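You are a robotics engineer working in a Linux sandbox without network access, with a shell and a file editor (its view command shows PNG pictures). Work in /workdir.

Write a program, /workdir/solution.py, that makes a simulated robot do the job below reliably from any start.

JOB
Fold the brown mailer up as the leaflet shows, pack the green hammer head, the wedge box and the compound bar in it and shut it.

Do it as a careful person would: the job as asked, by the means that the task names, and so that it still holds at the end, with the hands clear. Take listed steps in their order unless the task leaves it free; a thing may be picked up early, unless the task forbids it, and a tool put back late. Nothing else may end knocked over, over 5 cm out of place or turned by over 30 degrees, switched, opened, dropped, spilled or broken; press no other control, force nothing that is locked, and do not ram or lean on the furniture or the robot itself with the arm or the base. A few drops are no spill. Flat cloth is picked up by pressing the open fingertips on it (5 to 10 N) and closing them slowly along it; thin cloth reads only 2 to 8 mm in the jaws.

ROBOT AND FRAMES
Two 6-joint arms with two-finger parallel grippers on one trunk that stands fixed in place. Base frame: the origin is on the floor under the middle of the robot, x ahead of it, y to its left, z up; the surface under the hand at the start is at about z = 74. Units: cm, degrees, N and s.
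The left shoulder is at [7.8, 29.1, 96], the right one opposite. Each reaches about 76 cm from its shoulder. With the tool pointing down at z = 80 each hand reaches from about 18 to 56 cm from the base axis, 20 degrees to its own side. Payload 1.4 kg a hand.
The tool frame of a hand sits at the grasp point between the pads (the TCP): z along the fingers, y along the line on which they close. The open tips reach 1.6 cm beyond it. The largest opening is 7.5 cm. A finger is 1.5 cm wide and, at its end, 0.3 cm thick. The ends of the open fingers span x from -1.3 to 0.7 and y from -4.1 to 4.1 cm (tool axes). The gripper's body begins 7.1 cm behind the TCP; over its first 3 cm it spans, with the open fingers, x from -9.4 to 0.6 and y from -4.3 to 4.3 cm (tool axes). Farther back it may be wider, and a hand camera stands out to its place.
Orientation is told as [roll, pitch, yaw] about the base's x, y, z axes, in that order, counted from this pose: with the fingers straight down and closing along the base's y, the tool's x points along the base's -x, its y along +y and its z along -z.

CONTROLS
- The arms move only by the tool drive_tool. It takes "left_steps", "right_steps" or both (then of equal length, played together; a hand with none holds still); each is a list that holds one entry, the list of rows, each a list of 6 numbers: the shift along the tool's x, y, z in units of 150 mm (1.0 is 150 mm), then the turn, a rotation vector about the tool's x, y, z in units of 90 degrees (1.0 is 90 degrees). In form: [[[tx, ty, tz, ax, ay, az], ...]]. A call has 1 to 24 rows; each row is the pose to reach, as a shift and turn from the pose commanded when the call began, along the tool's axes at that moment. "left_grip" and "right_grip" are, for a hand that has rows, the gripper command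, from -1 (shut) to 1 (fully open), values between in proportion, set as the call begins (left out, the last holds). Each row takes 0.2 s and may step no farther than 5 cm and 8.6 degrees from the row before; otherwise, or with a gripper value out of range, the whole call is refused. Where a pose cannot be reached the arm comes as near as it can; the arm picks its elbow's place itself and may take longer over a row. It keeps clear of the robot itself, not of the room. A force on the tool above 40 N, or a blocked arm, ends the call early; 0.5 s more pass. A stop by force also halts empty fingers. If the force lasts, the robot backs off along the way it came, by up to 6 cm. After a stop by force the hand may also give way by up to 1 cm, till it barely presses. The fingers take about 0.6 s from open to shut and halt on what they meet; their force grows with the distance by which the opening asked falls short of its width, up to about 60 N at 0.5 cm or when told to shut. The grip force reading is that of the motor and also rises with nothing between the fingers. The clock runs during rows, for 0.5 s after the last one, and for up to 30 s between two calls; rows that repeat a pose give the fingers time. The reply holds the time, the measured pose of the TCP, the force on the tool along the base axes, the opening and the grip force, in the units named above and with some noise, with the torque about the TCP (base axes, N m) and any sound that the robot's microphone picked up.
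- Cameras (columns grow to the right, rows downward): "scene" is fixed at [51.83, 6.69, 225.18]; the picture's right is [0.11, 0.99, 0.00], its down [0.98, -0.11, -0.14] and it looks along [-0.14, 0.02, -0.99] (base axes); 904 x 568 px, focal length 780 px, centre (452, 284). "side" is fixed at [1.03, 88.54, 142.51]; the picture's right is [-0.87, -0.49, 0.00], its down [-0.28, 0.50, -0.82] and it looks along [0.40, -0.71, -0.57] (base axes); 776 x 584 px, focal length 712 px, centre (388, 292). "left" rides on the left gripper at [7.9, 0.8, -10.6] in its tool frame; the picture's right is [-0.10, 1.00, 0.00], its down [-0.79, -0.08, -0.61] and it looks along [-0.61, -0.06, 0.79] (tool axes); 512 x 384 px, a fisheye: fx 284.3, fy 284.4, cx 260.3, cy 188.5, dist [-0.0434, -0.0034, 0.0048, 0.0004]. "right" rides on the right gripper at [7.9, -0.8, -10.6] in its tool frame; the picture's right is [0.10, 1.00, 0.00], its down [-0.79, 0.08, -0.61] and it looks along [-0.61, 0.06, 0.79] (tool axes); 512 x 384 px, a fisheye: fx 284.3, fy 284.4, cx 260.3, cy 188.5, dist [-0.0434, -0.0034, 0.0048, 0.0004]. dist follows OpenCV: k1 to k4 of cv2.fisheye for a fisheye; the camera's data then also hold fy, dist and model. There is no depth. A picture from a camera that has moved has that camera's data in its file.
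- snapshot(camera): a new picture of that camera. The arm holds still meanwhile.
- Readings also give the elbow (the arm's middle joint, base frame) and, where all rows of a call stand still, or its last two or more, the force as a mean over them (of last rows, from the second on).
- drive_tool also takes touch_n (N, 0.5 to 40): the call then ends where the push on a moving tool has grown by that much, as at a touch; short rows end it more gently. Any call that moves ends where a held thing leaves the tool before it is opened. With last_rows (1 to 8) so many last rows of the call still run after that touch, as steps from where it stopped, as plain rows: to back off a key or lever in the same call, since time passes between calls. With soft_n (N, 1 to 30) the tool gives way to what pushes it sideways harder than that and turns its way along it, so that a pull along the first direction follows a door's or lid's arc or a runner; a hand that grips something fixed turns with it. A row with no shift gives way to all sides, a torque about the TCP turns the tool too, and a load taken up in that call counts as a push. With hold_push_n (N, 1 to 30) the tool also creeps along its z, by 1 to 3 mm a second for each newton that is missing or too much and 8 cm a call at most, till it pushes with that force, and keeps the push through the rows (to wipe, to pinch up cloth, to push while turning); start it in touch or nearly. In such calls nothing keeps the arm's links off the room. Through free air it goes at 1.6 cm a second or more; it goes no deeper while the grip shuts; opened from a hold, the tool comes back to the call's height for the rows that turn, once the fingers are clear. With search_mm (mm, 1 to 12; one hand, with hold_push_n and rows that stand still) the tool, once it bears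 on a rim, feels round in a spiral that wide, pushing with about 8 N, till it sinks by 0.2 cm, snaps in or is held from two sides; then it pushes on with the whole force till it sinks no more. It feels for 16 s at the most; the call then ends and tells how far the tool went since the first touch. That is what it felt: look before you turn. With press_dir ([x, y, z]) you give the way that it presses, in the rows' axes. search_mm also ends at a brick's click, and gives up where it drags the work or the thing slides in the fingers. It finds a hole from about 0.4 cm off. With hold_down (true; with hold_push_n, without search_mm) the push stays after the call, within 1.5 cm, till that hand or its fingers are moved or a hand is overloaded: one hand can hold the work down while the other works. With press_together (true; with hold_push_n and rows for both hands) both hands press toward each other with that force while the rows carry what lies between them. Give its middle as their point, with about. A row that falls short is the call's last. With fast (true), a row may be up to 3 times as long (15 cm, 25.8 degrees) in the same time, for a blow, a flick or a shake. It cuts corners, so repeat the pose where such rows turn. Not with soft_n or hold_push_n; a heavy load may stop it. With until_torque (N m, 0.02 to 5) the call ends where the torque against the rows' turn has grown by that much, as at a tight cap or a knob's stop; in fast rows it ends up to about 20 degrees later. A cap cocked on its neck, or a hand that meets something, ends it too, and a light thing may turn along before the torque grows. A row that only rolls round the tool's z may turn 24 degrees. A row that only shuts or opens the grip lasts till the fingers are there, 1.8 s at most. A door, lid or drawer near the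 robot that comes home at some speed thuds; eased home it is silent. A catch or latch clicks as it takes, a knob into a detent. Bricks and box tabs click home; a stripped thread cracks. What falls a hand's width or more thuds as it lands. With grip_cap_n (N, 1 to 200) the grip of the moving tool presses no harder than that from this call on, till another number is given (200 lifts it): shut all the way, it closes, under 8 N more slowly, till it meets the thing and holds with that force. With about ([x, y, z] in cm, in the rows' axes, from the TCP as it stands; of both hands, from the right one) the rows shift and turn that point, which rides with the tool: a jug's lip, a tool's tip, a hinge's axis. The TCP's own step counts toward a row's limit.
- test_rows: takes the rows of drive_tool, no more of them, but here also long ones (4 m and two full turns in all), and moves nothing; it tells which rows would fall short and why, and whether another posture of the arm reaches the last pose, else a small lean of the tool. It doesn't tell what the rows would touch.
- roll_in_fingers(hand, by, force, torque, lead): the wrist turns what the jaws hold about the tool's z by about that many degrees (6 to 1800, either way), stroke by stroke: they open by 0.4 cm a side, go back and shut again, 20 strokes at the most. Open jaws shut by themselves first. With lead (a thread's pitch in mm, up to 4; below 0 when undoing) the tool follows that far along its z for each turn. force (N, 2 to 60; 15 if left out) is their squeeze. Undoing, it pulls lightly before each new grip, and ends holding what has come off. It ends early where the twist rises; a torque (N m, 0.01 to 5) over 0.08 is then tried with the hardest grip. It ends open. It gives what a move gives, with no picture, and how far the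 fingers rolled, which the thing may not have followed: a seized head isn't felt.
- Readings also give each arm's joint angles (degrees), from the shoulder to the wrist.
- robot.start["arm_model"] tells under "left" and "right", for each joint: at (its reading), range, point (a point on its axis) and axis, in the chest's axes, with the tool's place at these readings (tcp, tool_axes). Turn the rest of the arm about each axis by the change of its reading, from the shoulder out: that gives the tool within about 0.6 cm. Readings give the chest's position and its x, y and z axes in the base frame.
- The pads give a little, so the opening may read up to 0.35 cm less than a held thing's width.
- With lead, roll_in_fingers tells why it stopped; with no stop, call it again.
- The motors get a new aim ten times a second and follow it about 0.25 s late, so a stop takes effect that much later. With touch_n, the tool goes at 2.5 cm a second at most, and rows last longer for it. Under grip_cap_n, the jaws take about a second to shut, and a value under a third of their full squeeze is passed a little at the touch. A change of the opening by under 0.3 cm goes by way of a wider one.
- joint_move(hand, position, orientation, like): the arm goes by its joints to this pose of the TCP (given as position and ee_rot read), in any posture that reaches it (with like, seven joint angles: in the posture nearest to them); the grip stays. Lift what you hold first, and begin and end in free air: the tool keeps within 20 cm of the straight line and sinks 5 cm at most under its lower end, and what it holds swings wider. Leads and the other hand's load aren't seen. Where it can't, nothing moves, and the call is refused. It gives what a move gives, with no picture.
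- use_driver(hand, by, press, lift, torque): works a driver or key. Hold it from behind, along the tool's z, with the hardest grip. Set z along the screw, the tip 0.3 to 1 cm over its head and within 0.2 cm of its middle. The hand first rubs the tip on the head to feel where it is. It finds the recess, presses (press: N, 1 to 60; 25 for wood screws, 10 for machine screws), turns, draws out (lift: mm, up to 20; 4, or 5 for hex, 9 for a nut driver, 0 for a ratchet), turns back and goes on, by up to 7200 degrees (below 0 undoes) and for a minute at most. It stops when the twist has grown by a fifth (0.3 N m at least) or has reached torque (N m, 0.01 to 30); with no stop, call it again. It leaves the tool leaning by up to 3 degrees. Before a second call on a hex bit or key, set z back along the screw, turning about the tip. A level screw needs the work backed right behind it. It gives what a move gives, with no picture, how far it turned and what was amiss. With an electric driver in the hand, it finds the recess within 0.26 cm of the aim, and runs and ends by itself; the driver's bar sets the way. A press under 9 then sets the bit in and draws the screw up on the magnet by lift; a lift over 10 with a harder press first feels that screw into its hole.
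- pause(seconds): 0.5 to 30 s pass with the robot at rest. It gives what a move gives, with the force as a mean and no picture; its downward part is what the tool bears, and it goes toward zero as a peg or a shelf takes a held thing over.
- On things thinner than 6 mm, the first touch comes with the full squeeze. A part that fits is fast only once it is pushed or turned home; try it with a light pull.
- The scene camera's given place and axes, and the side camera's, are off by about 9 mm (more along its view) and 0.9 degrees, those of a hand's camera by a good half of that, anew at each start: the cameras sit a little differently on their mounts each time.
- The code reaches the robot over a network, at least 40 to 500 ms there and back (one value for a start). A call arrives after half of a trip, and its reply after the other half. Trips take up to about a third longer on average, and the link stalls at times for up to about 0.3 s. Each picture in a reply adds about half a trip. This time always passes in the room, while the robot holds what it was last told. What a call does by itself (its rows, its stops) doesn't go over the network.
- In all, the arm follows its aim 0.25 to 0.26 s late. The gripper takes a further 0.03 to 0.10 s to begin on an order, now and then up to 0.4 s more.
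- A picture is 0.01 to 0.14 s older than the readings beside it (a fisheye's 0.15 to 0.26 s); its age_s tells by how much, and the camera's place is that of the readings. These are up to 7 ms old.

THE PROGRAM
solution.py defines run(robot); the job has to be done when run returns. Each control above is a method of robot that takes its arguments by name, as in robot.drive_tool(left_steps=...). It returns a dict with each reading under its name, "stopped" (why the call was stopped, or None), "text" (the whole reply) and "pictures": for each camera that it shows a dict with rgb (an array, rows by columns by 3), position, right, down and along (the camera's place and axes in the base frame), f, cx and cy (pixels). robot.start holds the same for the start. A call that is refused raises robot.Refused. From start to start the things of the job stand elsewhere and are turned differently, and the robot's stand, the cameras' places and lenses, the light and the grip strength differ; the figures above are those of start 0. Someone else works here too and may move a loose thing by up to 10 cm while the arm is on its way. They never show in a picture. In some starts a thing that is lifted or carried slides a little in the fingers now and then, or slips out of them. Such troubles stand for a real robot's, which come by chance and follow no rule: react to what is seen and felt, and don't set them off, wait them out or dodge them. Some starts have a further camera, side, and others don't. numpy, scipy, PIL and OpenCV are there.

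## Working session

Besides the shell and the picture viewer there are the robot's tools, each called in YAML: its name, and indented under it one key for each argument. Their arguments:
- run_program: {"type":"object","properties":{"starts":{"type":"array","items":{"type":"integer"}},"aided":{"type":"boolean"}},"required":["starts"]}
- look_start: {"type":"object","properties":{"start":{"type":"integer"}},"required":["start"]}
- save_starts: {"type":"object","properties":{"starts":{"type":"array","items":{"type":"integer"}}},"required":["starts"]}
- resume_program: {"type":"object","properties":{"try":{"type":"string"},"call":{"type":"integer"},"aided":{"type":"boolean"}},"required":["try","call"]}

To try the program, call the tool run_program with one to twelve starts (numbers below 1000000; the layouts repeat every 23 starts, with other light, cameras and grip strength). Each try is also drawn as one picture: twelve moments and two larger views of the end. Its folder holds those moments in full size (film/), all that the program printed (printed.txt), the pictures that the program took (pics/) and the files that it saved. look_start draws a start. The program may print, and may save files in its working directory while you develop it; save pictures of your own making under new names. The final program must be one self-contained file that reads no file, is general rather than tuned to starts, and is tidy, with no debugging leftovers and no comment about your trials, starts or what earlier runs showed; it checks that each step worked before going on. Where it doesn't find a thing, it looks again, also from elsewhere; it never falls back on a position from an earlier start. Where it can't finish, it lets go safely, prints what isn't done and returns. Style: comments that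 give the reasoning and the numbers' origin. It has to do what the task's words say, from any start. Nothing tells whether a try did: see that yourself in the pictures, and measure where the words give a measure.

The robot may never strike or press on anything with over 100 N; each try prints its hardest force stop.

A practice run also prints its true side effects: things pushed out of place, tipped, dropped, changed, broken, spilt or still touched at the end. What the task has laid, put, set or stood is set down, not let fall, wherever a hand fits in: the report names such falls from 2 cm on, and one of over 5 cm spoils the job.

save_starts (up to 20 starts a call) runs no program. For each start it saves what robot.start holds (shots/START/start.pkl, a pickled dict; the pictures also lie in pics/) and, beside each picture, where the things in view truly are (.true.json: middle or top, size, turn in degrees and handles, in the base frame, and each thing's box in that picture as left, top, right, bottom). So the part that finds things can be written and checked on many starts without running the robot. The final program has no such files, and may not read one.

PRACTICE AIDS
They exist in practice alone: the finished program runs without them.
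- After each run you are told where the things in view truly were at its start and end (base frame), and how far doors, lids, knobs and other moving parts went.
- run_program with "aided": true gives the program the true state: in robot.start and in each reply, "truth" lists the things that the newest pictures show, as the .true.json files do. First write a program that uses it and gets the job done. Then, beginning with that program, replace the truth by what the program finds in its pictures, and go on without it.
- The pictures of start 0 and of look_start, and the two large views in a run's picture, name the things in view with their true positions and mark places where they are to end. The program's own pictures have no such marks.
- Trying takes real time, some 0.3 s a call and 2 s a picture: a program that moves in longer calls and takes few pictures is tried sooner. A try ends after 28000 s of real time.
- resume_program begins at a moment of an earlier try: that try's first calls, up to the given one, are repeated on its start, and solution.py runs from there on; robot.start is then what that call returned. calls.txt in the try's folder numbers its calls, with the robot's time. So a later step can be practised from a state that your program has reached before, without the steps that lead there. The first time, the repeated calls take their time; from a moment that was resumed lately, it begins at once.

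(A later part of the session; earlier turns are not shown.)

View /workdir/v/leaf.png

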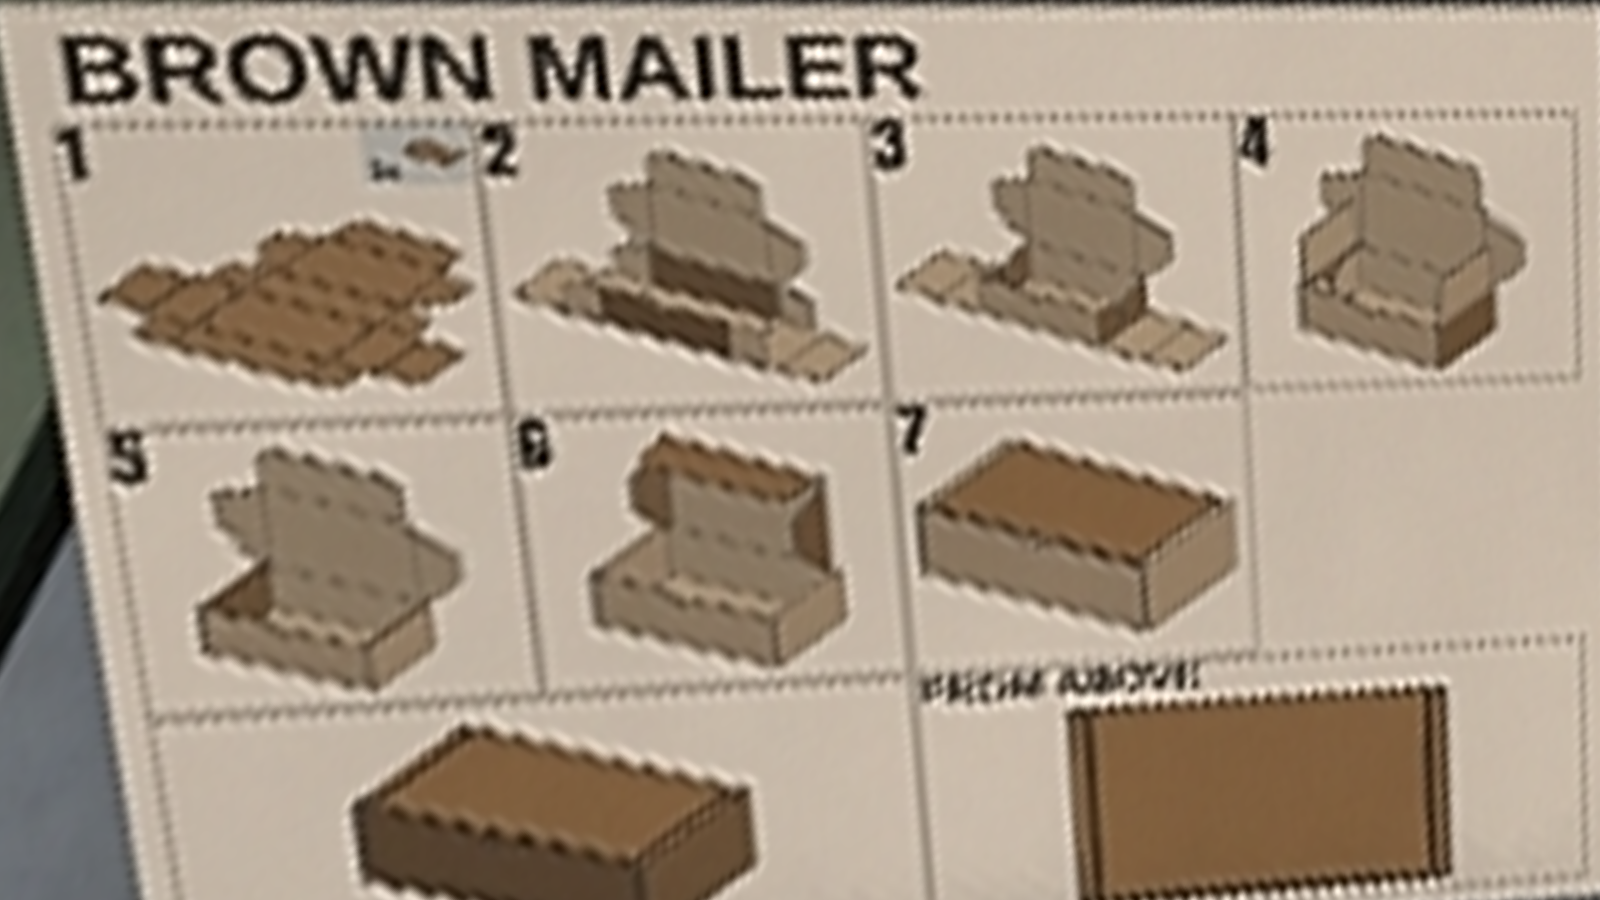

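View /workdir/v/sc.png

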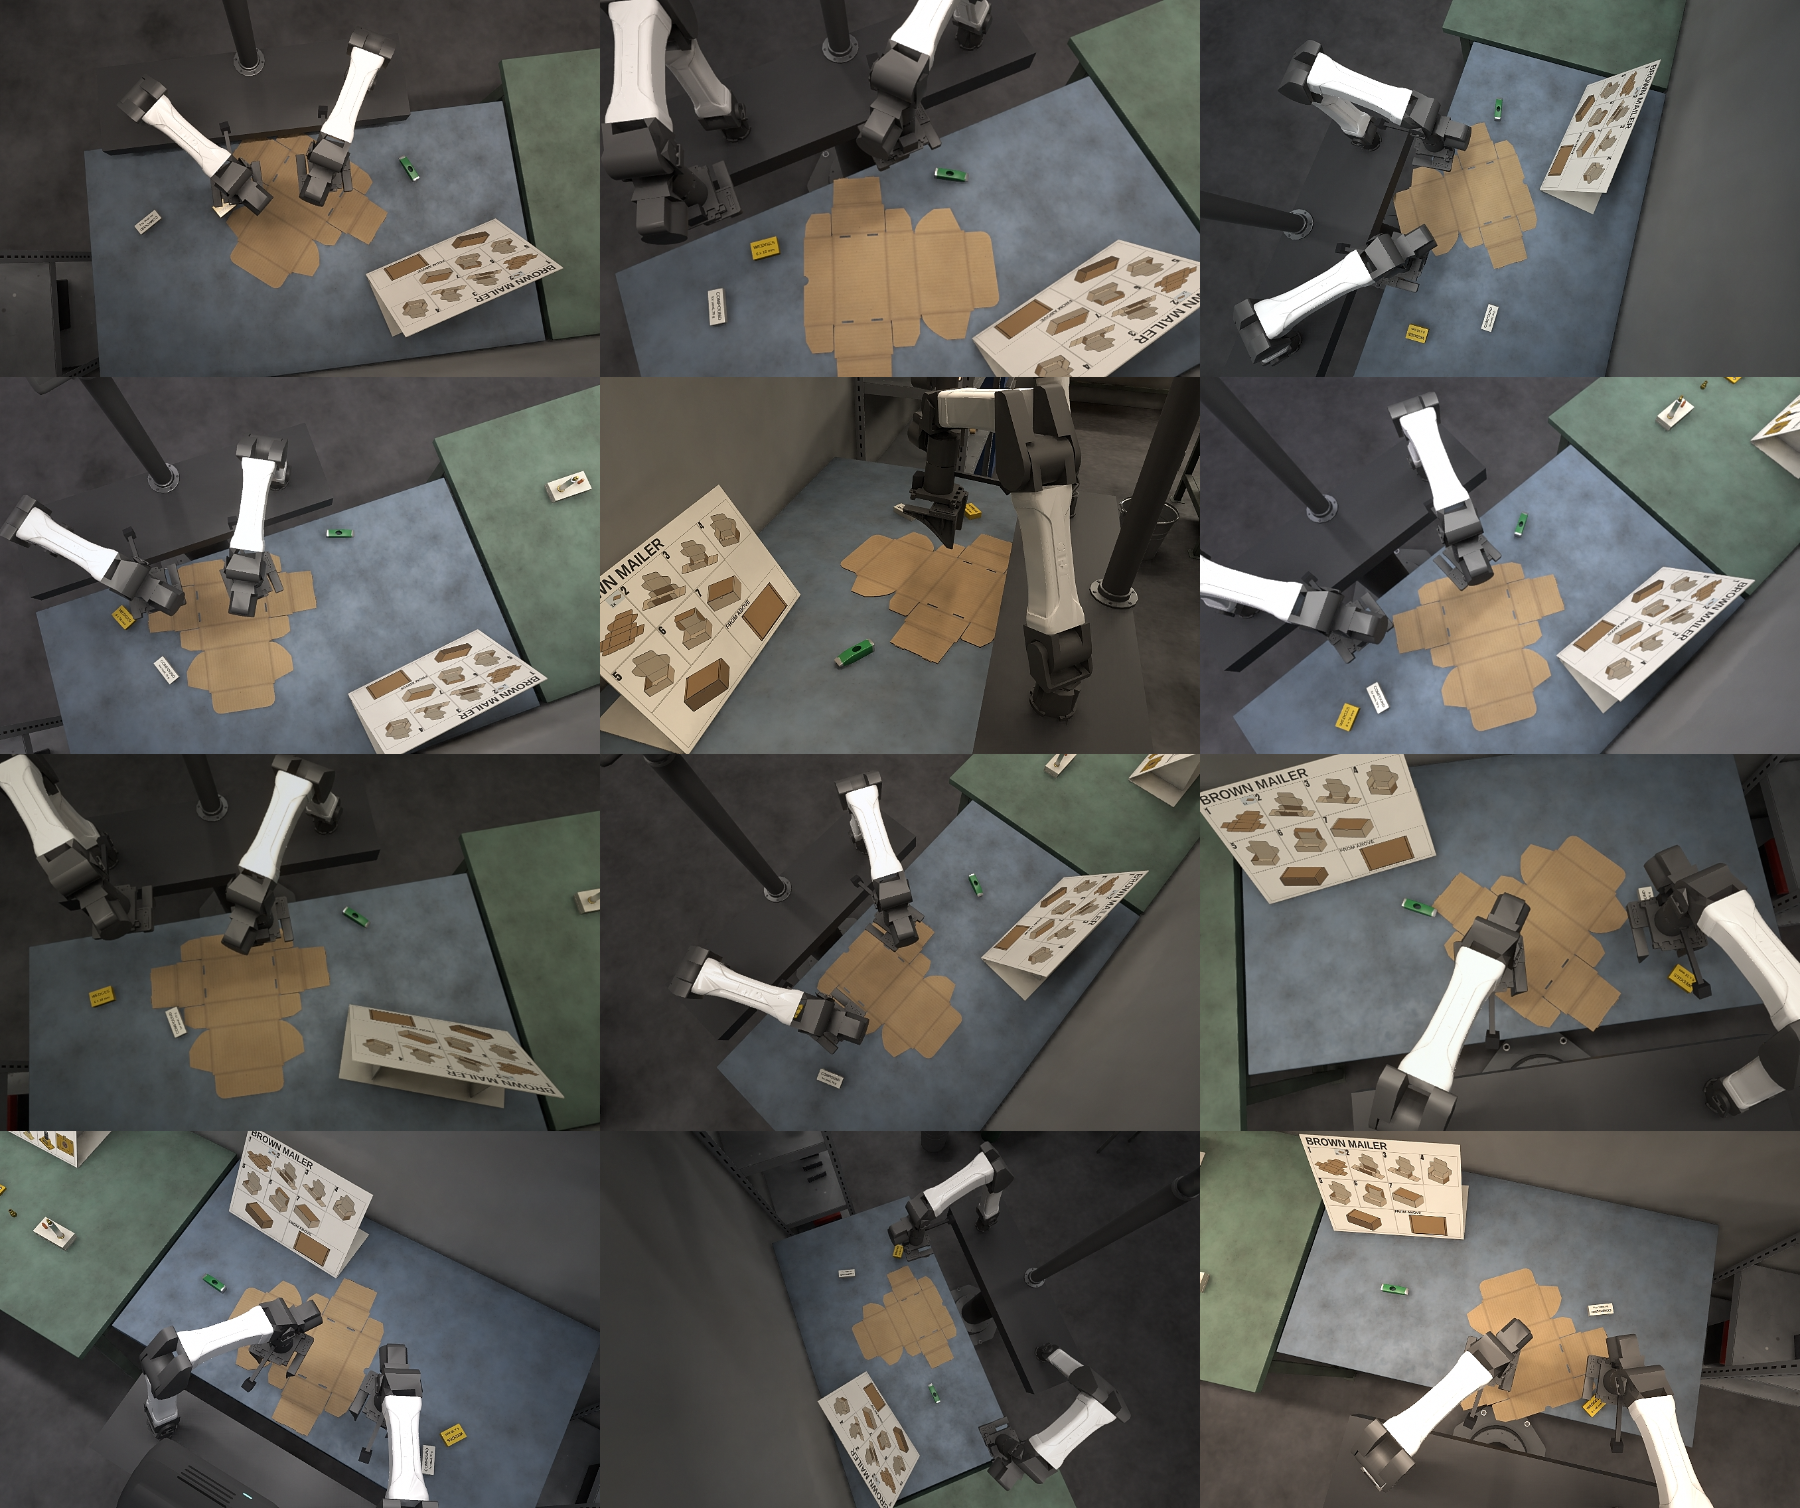

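View /workdir/v/sd.png

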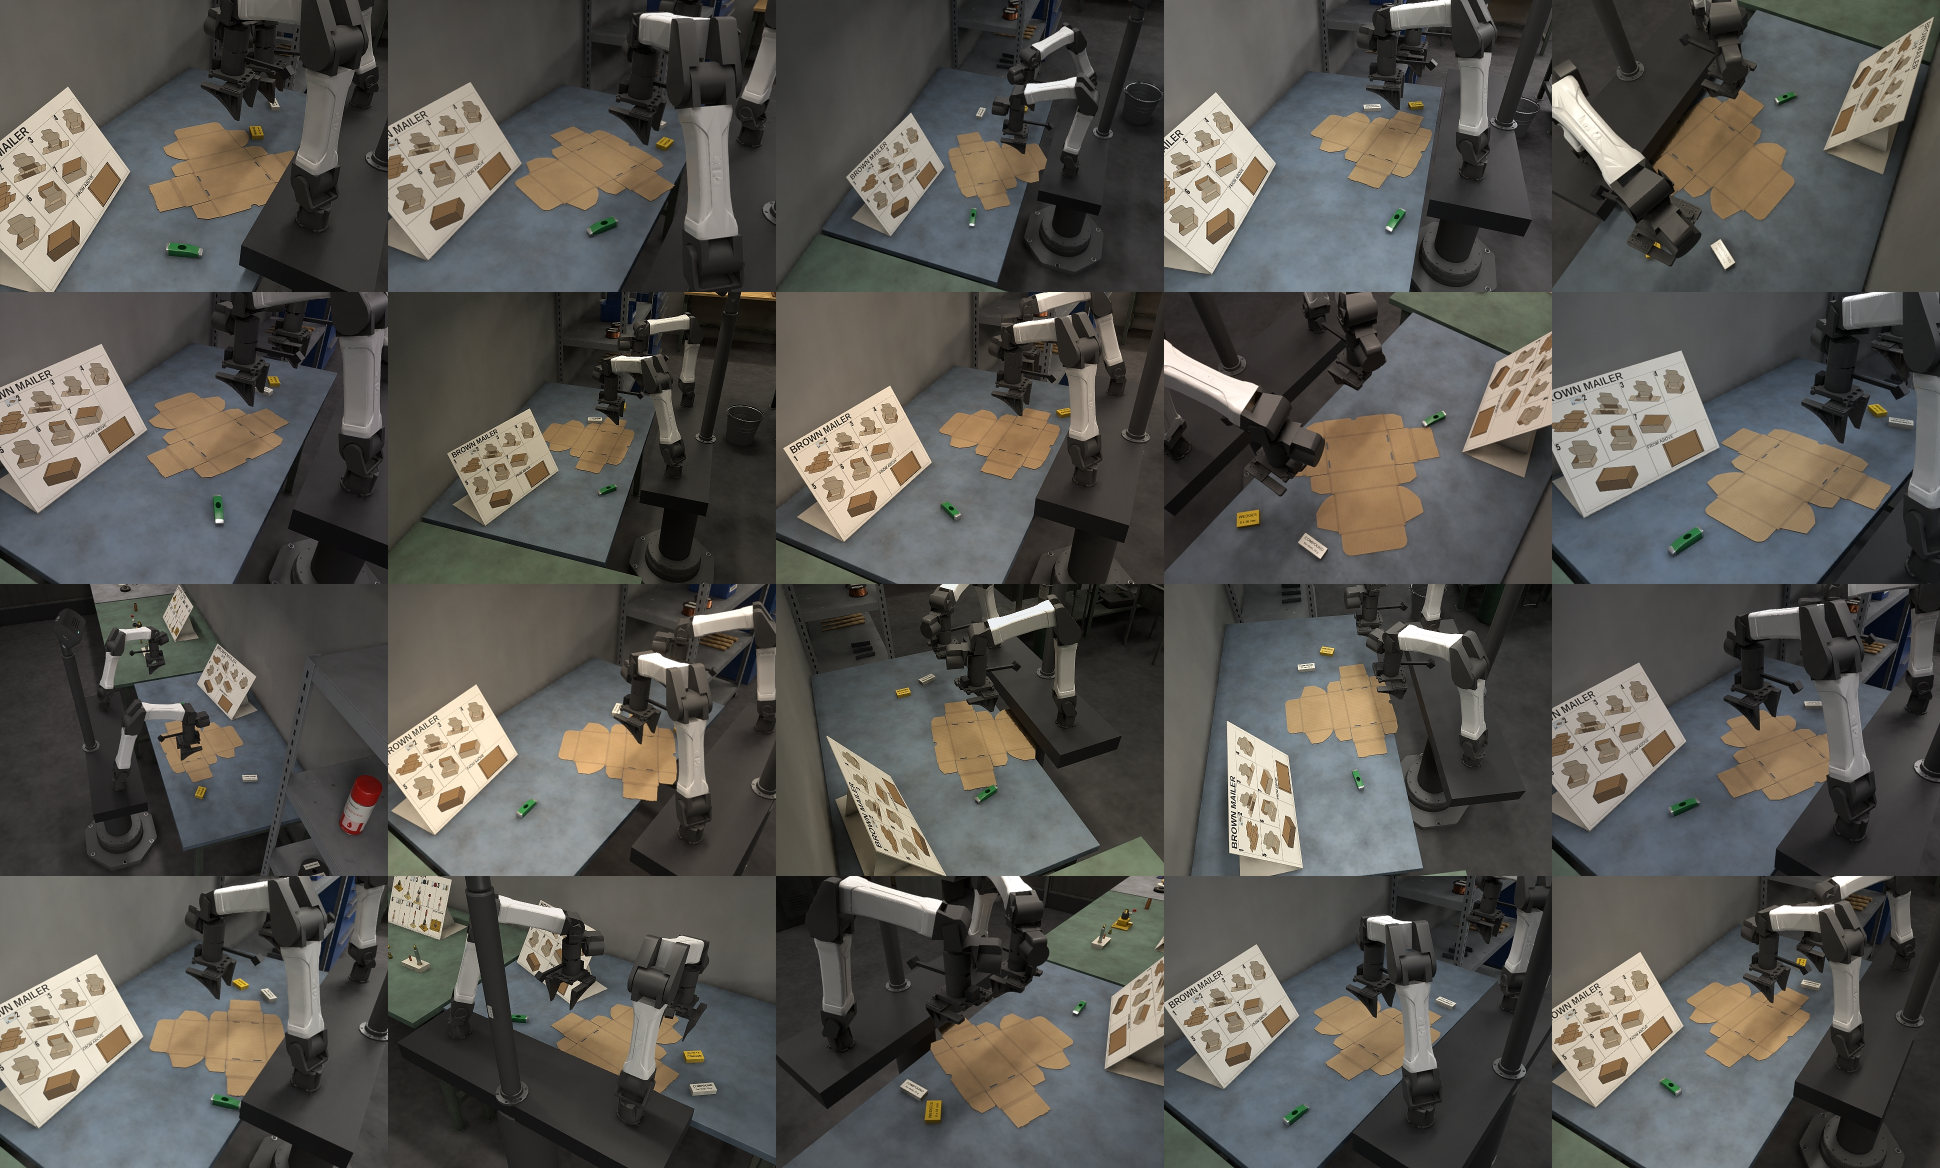

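```bash
cd /workdir && cat > geo0.py <<'E'
import json,pickle,glob,numpy as np,collections,cv2
A=collections.defaultdict(list)
for s in range(26):
    T={}
    for f in glob.glob(f'shots/{s}/pics/*.true.json'):
        for t in json.load(open(f))['things']: T[t['name']]=t
    m=T['brown mailer']; c=np.array(m['centre'])
    l=np.array(T['brown mailer lid']['centre']) if 'brown mailer lid' in T else None
    a=np.radians(m['yaw'])
    if l is not None: a=np.arctan2(*(l-c)[1::-1])-np.pi/2
    R=np.array([[np.cos(a),np.sin(a),0],[-np.sin(a),np.cos(a),0],[0,0,1]])
    for n,t in T.items():
        if 'moves' in t:
            h=R@(np.array(t['handles'][0])-c) if 'handles' in t else np.zeros(3)
            A[n].append(np.r_[R@(np.array(t['centre'])-c),R@(np.array(t['pivot'])-c),R@t['axis'],h,t['shut_open'],t['now']])
np.set_printoptions(precision=2,suppress=True,linewidth=200)
for n in sorted(A): print(n[13:].ljust(18),len(A[n]),np.mean(A[n],0))
for s in range(26):
    st=pickle.load(open(f'shots/{s}/start.pkl','rb'))
    print(s,[(c,p['position'],p['f'],p['rgb'].shape[:2]) for c,p in st['pictures'].items() if c in('scene','side')],st['pictures']['left']['rgb'].shape,st['pictures']['left']['f'], st['pictures']['left'].get('model'))
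E
python3 geo0.py; python3 -c "import mujoco; print(mujoco.__version__)"
```

```text
back wall          22 [ 0.    9.54  0.    0.01  6.17  0.    1.    0.    0.    0.    0.    0.   90.    0.    0.  ]
front wall         24 [ 0.01 -9.47  0.    0.01 -6.14  0.   -1.   -0.    0.    0.    0.    0.   90.    0.    0.  ]
left back ear      22 [-12.74   9.36   0.    -9.98   9.58   0.    -0.     1.     0.   -14.94   8.98   0.    90.     0.     0.  ]
left front ear     23 [-12.73  -9.36   0.    -9.97  -9.58   0.    -0.     1.     0.   -14.92  -8.98   0.    90.     0.     0.  ]
left inner wall    20 [-21.    -0.02   0.   -17.7   -0.01   0.    -0.     1.     0.   -23.53  -0.01   0.    90.     0.     0.  ]
left lid wing      12 [-11.71  18.93   0.    -9.19  18.71   0.    -0.     1.     0.   -14.19  20.18   0.    90.     0.     0.  ]
left outer wall    23 [-13.69  -0.01   0.   -10.31   0.     0.    -0.     1.     0.     0.     0.     0.    90.     0.     0.  ]
left wall top      23 [-17.37   0.     0.   -17.02  -0.02   0.    -0.     1.     0.     0.     0.     0.    90.     0.     0.  ]
lid                12 [ 0.   18.87  0.   -0.01 12.88  0.    1.    0.    0.    0.    0.    0.   90.    0.    0.  ]
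right back ear     16 [12.76  9.38  0.   10.02  9.61  0.   -0.   -1.    0.   14.96  9.    0.   90.    0.    0.  ]
right front ear    19 [12.78 -9.35  0.   10.01 -9.55  0.    0.   -1.    0.   14.95 -8.95  0.   90.    0.    0.  ]
right inner wall   17 [21.03  0.01  0.   17.72  0.02  0.    0.   -1.    0.   23.54  0.03  0.   90.    0.    0.  ]
right lid wing     11 [11.69 18.96  0.    9.2  18.71  0.    0.   -1.    0.   14.19 20.2   0.   90.    0.    0.  ]
right outer wall   19 [13.72  0.02  0.   10.33  0.02  0.    0.   -1.    0.    0.    0.    0.   90.    0.    0.  ]
right wall top     16 [17.39  0.03  0.   17.03  0.02  0.    0.   -1.    0.    0.    0.    0.   90.    0.    0.  ]
tuck flap          7 [-0.02 27.86  0.    0.   24.86  0.    1.    0.    0.    0.   30.05  0.   90.    0.    0.  ]
0 [('scene', array([ 51.83,   6.69, 225.18]), 780.3, (568, 904)), ('side', array([  1.03,  88.54, 142.51]), 711.9, (584, 776))] (384, 512, 3) 284.3 fisheye
1 [('scene', array([ 67.02, -17.55, 182.96]), 707.5, (568, 904)), ('side', array([  6.86,  69.63, 138.38]), 678.1, (584, 776))] (384, 512, 3) 284.3 fisheye
2 [('scene', array([ 53.57,   5.54, 187.2 ]), 524.2, (568, 904)), ('side', array([  9.28, 150.99, 204.35]), 802.3, (584, 776))] (384, 512, 3) 284.3 fisheye
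3 [('scene', array([ 58.46,  17.68, 225.11]), 780.3, (568, 904)), ('side', array([ 18.28, 103.18, 145.03]), 635.7, (584, 776))] (384, 512, 3) 284.3 fisheye
4 [('scene', array([ 16.38,  79.82, 145.65]), 704.7, (568, 904)), ('side', array([ 63.42, -52.77, 169.46]), 687.4, (584, 776))] (384, 512, 3) 284.3 fisheye
5 [('scene', array([ 67.64,   3.39, 187.19]), 599.7, (568, 904)), ('side', array([ 11.13,  93.77, 139.07]), 670.9, (584, 776))] (384, 512, 3) 284.3 fisheye
6 [('scene', array([ 68.2 ,  12.88, 190.55]), 646.9, (568, 904)), ('side', array([  3.18, 158.89, 182.19]), 802.3, (584, 776))] (384, 512, 3) 284.3 fisheye
7 [('scene', array([ 57.64,  -7.58, 186.59]), 525.8, (568, 904)), ('side', array([ -2.06, 124.4 , 158.51]), 802.3, (584, 776))] (384, 512, 3) 284.3 fisheye
8 [('scene', array([ 22.74,  13.07, 184.81]), 702.6, (568, 904)), ('side', array([ 72.34, -38.99, 168.47]), 686.9, (584, 776))] (384, 512, 3) 284.3 fisheye
9 [('scene', array([  2.33, -11.61, 220.04]), 780.3, (568, 904)), ('side', array([ -0.37,  82.7 , 139.86]), 783.6, (584, 776))] (384, 512, 3) 284.3 fisheye
10 [('scene', array([ 60.21,  10.8 , 182.91]), 362.1, (568, 904)), ('side', array([   6.45, -157.16,  231.29]), 802.3, (584, 776))] (384, 512, 3) 284.3 fisheye
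11 [('scene', array([ 31.27,   6.81, 186.22]), 545.0, (568, 904)), ('side', array([-12.21, 102.35, 175.39]), 802.3, (584, 776))] (384, 512, 3) 284.3 fisheye
12 [('scene', array([-11.2 ,  29.74, 215.65]), 780.3, (568, 904)), ('side', array([ 74.22, 110.96, 170.73]), 744.6, (584, 776))] (384, 512, 3) 284.3 fisheye
13 [('scene', array([ 21.36,  32.65, 181.98]), 622.7, (568, 904)), ('side', array([ 51.39,  88.32, 192.24]), 734.4, (584, 776))] (384, 512, 3) 284.3 fisheye
14 [('scene', array([  7.92,   9.72, 182.35]), 745.6, (568, 904)), ('side', array([ -1.57,  79.96, 142.62]), 660.1, (584, 776))] (384, 512, 3) 284.3 fisheye
15 [('scene', array([ 26.33,  51.97, 183.02]), 639.2, (568, 904)), ('side', array([ -3.16,  93.03, 145.62]), 679.1, (584, 776))] (384, 512, 3) 284.3 fisheye
16 [('scene', array([ 48.49, -34.31, 183.2 ]), 583.1, (568, 904)), ('side', array([-56.5 , -54.57, 167.3 ]), 802.3, (584, 776))] (384, 512, 3) 284.3 fisheye
17 [('scene', array([ 15.1 ,   7.49, 186.03]), 652.8, (568, 904)), ('side', array([ 72.16, -57.71, 145.84]), 622.1, (584, 776))] (384, 512, 3) 284.3 fisheye
18 [('scene', array([  8.02, -25.33, 179.02]), 643.5, (568, 904)), ('side', array([-20.81,  90.86, 161.19]), 802.3, (584, 776))] (384, 512, 3) 284.3 fisheye
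19 [('scene', array([ 77.54,  34.21, 220.5 ]), 749.7, (568, 904)), ('side', array([ -8.37, 113.86, 170.6 ]), 802.3, (584, 776))] (384, 512, 3) 284.3 fisheye
20 [('scene', array([ 54.35,  11.25, 192.54]), 658.9, (568, 904)), ('side', array([-11.38,  88.08, 147.67]), 651.0, (584, 776))] (384, 512, 3) 284.3 fisheye
21 [('scene', array([ 25.11,   2.82, 186.26]), 743.8, (568, 904)), ('side', array([ -18.7 , -170.12,  221.34]), 802.3, (584, 776))] (384, 512, 3) 284.3 fisheye
22 [('scene', array([ 24.16, -13.09, 180.11]), 512.6, (568, 904)), ('side', array([ -9.92,  75.21, 153.15]), 674.7, (584, 776))] (384, 512, 3) 284.3 fisheye
23 [('scene', array([  2.72,  73.4 , 161.44]), 654.1, (568, 904)), ('side', array([-59.54,  92.32, 213.93]), 802.3, (584, 776))] (384, 512, 3) 284.3 fisheye
24 [('scene', array([ 20.41, -41.4 , 180.3 ]), 450.5, (568, 904)), ('side', array([ 77.12, -62.15, 161.29]), 597.9, (584, 776))] (384, 512, 3) 284.3 fisheye
25 [('scene', array([ 75.42,  22.16, 182.8 ]), 746.2, (568, 904)), ('side', array([  8.81,  89.15, 157.57]), 668.7, (584, 776))] (384, 512, 3) 284.3 fisheye
3.10.0
```

View /workdir/shots/1/pics/000_scene.png

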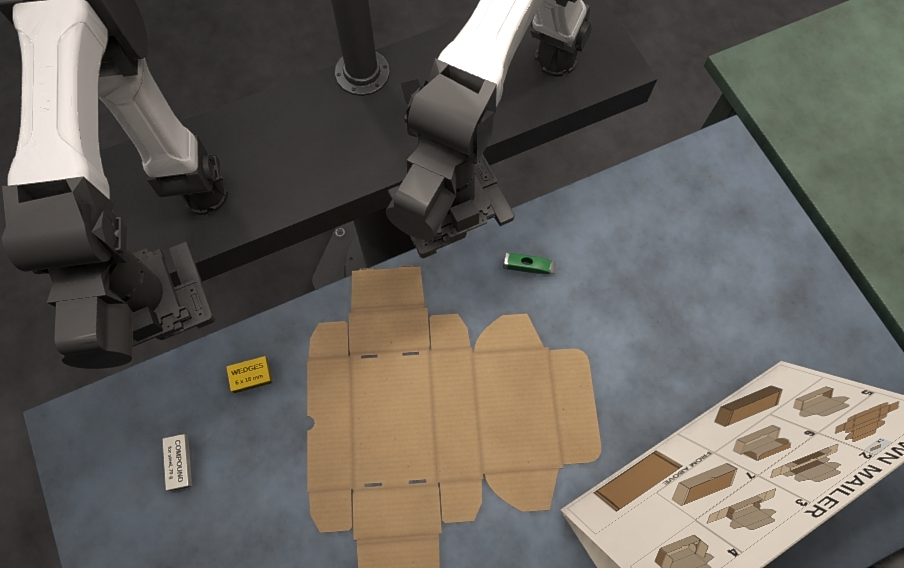

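```bash
cd /workdir && cat > tools.py <<'E'
import json,pickle,glob,numpy as np,cv2
np.set_printoptions(precision=2,suppress=True,linewidth=200)
def truth(s):
    T={}
    for f in glob.glob(f'shots/{s}/pics/*.true.json'):
        for t in json.load(open(f))['things']: T[t['name']]=t
    return T
def start(s): return pickle.load(open(f'shots/{s}/start.pkl','rb'))
def project(p,X):
    d=np.asarray(X,float)-np.asarray(p['position'])
    x=d@np.asarray(p['right']);y=d@np.asarray(p['down']);z=d@np.asarray(p['along'])
    if p.get('model')=='fisheye':
        r=np.hypot(x,y)+1e-9;th=np.arctan2(r,z);k=p['dist']
        td=th*(1+k[0]*th**2+k[1]*th**4+k[2]*th**6+k[3]*th**8)
        return np.stack([p['cx']+p['f']*td*x/r,p['cy']+p['fy']*td*y/r],-1)
    return np.stack([p['cx']+p['f']*x/z,p['cy']+p['f']*y/z],-1)
def rect(p,c,yaw,ext=(-28,28,-16,34),res=20,z=74.3):
    u=np.arange(ext[0],ext[1],1/res);v=np.arange(ext[3],ext[2],-1/res)
    U,V=np.meshgrid(u,v);a=np.radians(yaw)
    X=np.stack([c[0]+U*np.cos(a)-V*np.sin(a),c[1]+U*np.sin(a)+V*np.cos(a),U*0+z],-1)
    q=project(p,X).astype(np.float32)
    return cv2.remap(p['rgb'],q[...,0],q[...,1],cv2.INTER_CUBIC)
E
python3 -c "
from tools import *
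s=1;T=truth(s);st=start(s)
im=rect(st['pictures']['scene'],T['brown mailer']['centre'],T['brown mailer']['yaw'],res=28)
cv2.imwrite('v/r.png',im[...,::-1])
ims=[cv2.imread(f'shots/{s}/pics/000_{h}.png') for s,h in [(3,'left'),(6,'left'),(7,'left'),(13,'left'),(16,'left'),(19,'left')]]
cv2.imwrite('v/h.png',np.vstack([np.hstack(ims[i*3:i*3+3]) for i in range(2)]))
"
```

```text
(no output)
```

View /workdir/v/r.png

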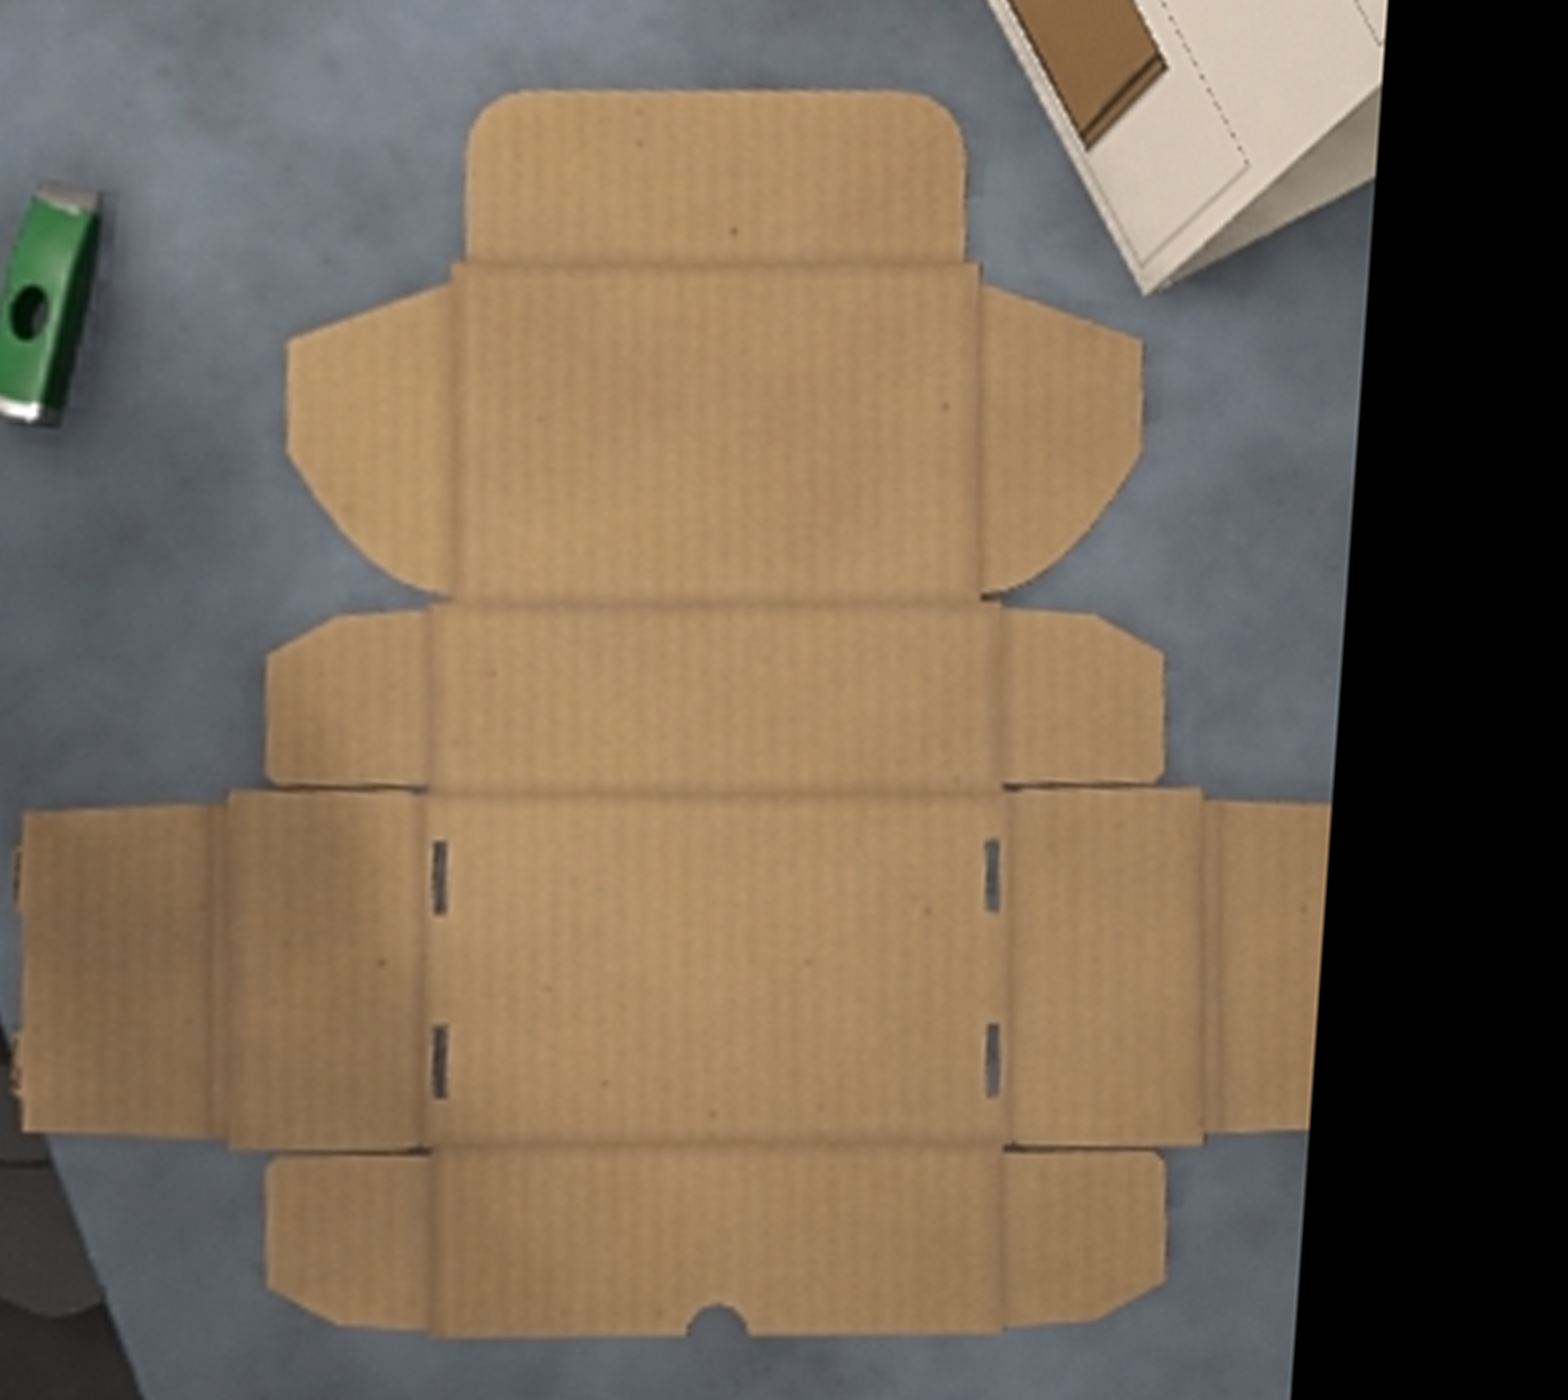

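View /workdir/v/h.png

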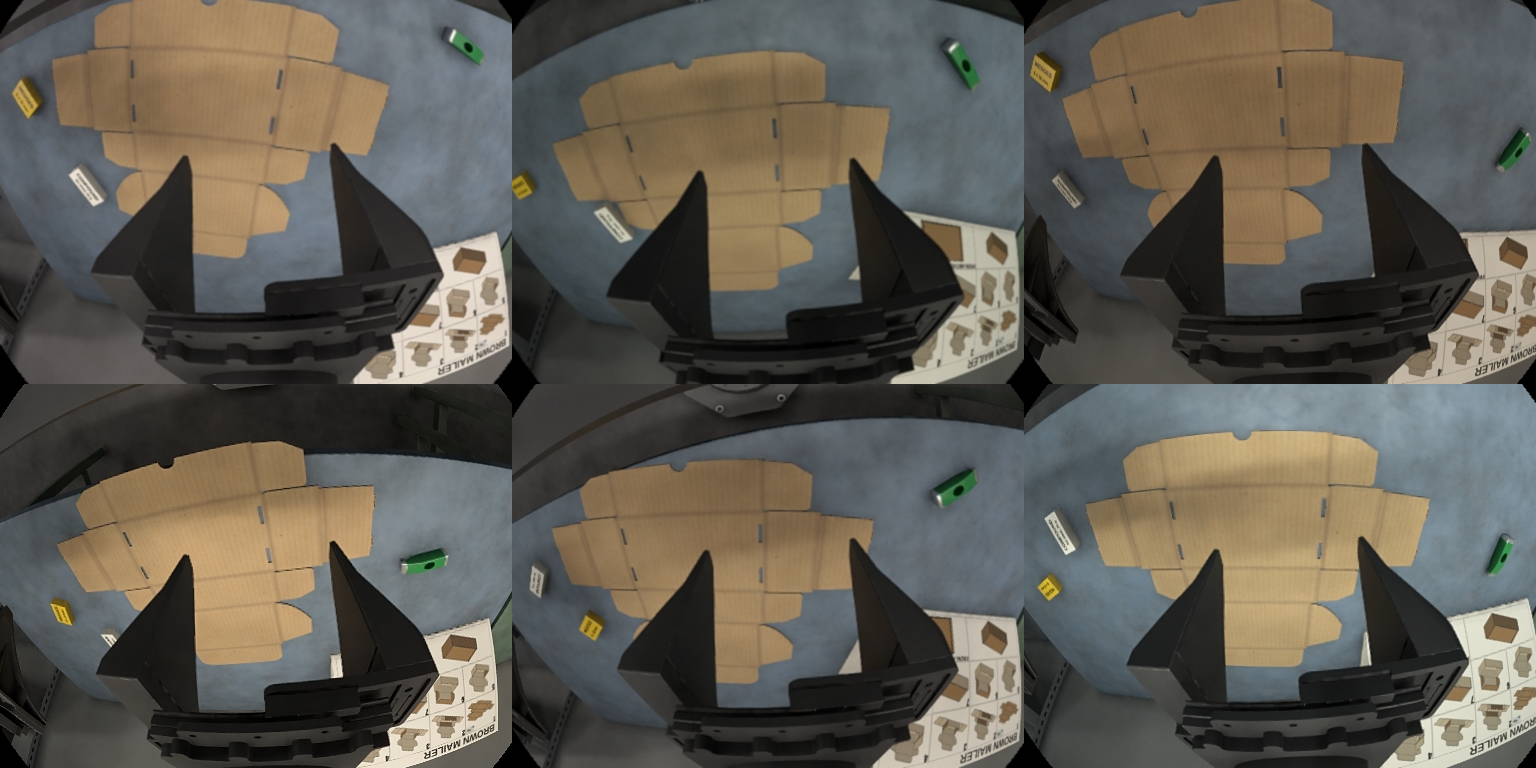

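```bash
cd /workdir && python3 -c "
from tools import *
from scipy.spatial.transform import Rotation as Ro
def fk(m,q):
    R=np.eye(3);t=np.zeros(3);P=[];A=[]
    for i in range(7):
        a=np.array(m['axis'][i]);p=np.array(m['point'][i])
        P.append(R@p+t);A.append(R@a)
        if i==2: continue
        r=Ro.from_rotvec(a/np.linalg.norm(a)*np.radians(q[i]-m['at'][i])).as_matrix()
        t=t+R@(p-r@p);R=R@r
    return np.array(P),np.array(A),R@np.array(m['tcp'])+t,R@np.array(m['tool_axes']).T
np.set_printoptions(precision=3)
for h in ['left','right']:
    o=[fk(start(s)['arm_model'][h],[0,0,0,90,0,90,0]) for s in range(26)]
    for k in range(4): print(np.mean([x[k] for x in o],0),np.std([x[k] for x in o],0).max())
for s in range(5):
  st=start(s)
  for h in ['left','right']:
    p=st['pictures'][h];R=Ro.from_euler('xyz',st[h+'_ee_rot'],degrees=True).as_matrix()@np.diag([-1,1,-1])
    print(h,R.T@(p['position']-st[h+'_position']),R.T@p['right'],R.T@p['down'],R.T@p['along'],p['cx'],p['cy'],p['dist'])
"
cat > solution.py <<'E'
import numpy as np, pickle, time
from scipy.spatial.transform import Rotation as Ro
R0=np.diag([-1.,1,-1])
def rot(e): return Ro.from_euler('xyz',e,degrees=True).as_matrix()@R0
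def run(robot):
    s=robot.start
    print([k for k in dir(robot) if not k.startswith('_')])
    cmd={h:[np.array(s[h+'_position']),rot(s[h+'_ee_rot'])] for h in('left','right')}
    def go(h,p,e,hold=0,**kw):
        p=np.array(p,float);R=rot(e);p0,Ra=cmd[h]
        d=Ra.T@(p-p0);w=Ro.from_matrix(Ra.T@R).as_rotvec(degrees=True)
        n=int(max(np.linalg.norm(d)/3,np.linalg.norm(w)/7))+1
        rows=[[*(d*min(1,(i+1)/n)/15),*(w*min(1,(i+1)/n)/90)] for i in range(n+hold)]
        t=time.time()
        r=robot.drive_tool(**{h+'_steps':[rows]},**kw)
        cmd[h]=[p,R]
        print(h,p,e,'->',r[h+'_position'],r[h+'_ee_rot'],r[h+'_ft_force'],r['clock'],list(r['pictures']),r['stopped'],round(time.time()-t,2))
        return r
    r=go('right',[30,-35,95],[0,0,0]);print(r['text']);print(list(r))
    r=go('left',[35,5,95],[0,0,0],left_grip=-1)
    for k in range(5): r=go('left',[35+0.2*(k+1),5,95],[0,0,0])
    for k in range(5): r=go('left',[36,5+0.2*(k+1),95],[0,0,0])
    for k in range(5): r=go('left',[36,6,95+0.2*(k+1)],[0,0,0])
    for k in range(8): r=go('left',[36,6,96-0.2*(k+1)],[0,0,0])
    t=time.time();r=robot.snapshot(camera='left');print(time.time()-t,r['text'],list(r))
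    print(robot.test_rows(left_steps=[[[0,0,0,0,1,0],[-3,0,0,0,0,0]]])['text'])
    r=go('left',[40,0,78],[0,0,0])
    for z in (77,76.5,76,75.5,75,74.5,74,73.5,73): r=go('left',[40,0,z],[0,0,0],hold=2)
    robot.snapshot(camera='left');robot.snapshot(camera='side')
    r=go('left',[40,5,74.5],[0,0,0],hold=2)
    r=robot.snapshot(camera='scene');print([t for t in r['truth'] if t['name']=='brown mailer'])
    r=go('left',[40,5,95],[0,0,0],hold=2)
    t=time.time();r=robot.joint_move(hand='left',position=[45,40,100],orientation=[0,-10,0]);print(time.time()-t,r['text'])
    robot.snapshot(camera='left')
E
```

```text
[[ 6.    30.    -4.09 ]
 [ 8.    29.996 -0.   ]
 [ 8.    29.996 -0.   ]
 [ 8.001 29.997 26.4  ]
 [32.5   29.997 32.399]
 [39.899 29.999 36.351]
 [43.43  30.    32.401]] 0.005556629250109477
[[ 0.  0. -1.]
 [ 0.  1.  0.]
 [ 0.  0.  0.]
 [ 0.  1. -0.]
 [ 0.  1. -0.]
 [ 0.  0.  1.]
 [-1.  0.  0.]] 9.514319671604e-05
[56.529 30.    27.999] 0.005032632661088757
[[-0.  0.  1.]
 [ 0.  1. -0.]
 [-1.  0. -0.]] 9.514319671604013e-05
[[  6.    -30.     -4.09 ]
 [  8.    -29.997  -0.   ]
 [  8.    -29.997  -0.   ]
 [  8.001 -29.998  26.4  ]
 [ 32.501 -29.997  32.399]
 [ 39.901 -30.     36.349]
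 [ 43.431 -29.999  32.4  ]] 0.005498176780002267
[[ 0.  0.  1.]
 [-0.  1.  0.]
 [ 0.  0.  0.]
 [-0.  1. -0.]
 [-0.  1.  0.]
 [ 0.  0. -1.]
 [ 1.  0. -0.]] 9.048179403077173e-05
[ 56.53  -29.999  27.999] 0.005520238709021678
[[ 0. -0.  1.]
 [ 0.  1.  0.]
 [-1.  0. -0.]] 9.048179403077179e-05
left [  7.968   0.721 -10.75 ] [-0.097  0.995 -0.001] [-0.787 -0.077 -0.612] [-0.609 -0.058  0.791] 260.3 188.5 [-0.043 -0.003  0.005  0.   ]
right [  7.916  -0.888 -10.605] [ 0.098  0.995 -0.001] [-0.787  0.077 -0.612] [-0.609  0.061  0.791] 260.3 188.5 [-0.043 -0.003  0.005  0.   ]
left [  7.987   0.756 -10.726] [-0.097  0.995 -0.001] [-0.786 -0.077 -0.613] [-0.611 -0.058  0.79 ] 260.3 188.5 [-0.043 -0.003  0.005  0.   ]
right [  7.895  -0.902 -10.613] [ 0.098  0.995 -0.   ] [-0.786  0.077 -0.613] [-0.61  0.06  0.79] 260.3 188.5 [-0.043 -0.003  0.005  0.   ]
left [  7.904   0.77  -10.738] [-0.097  0.995  0.002] [-0.787 -0.075 -0.612] [-0.609 -0.061  0.791] 260.3 188.5 [-0.043 -0.003  0.005  0.   ]
right [  7.884  -0.746 -10.628] [0.099 0.995 0.002] [-0.787  0.08  -0.612] [-0.609  0.059  0.791] 260.3 188.5 [-0.043 -0.003  0.005  0.   ]
left [  7.878   0.75  -10.763] [-0.098  0.995 -0.001] [-0.786 -0.078 -0.613] [-0.61  -0.059  0.79 ] 260.3 188.5 [-0.043 -0.003  0.005  0.   ]
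right [  7.847  -0.724 -10.617] [0.097 0.995 0.   ] [-0.786  0.077 -0.613] [-0.611  0.059  0.79 ] 260.3 188.5 [-0.043 -0.003  0.005  0.   ]
left [  7.918   0.815 -10.748] [-0.096  0.995  0.   ] [-0.787 -0.076 -0.612] [-0.609 -0.059  0.791] 260.3 188.5 [-0.043 -0.003  0.005  0.   ]
right [  7.941  -0.666 -10.62 ] [ 0.099  0.995 -0.   ] [-0.786  0.078 -0.613] [-0.61  0.06  0.79] 260.3 188.5 [-0.043 -0.003  0.005  0.   ]
```

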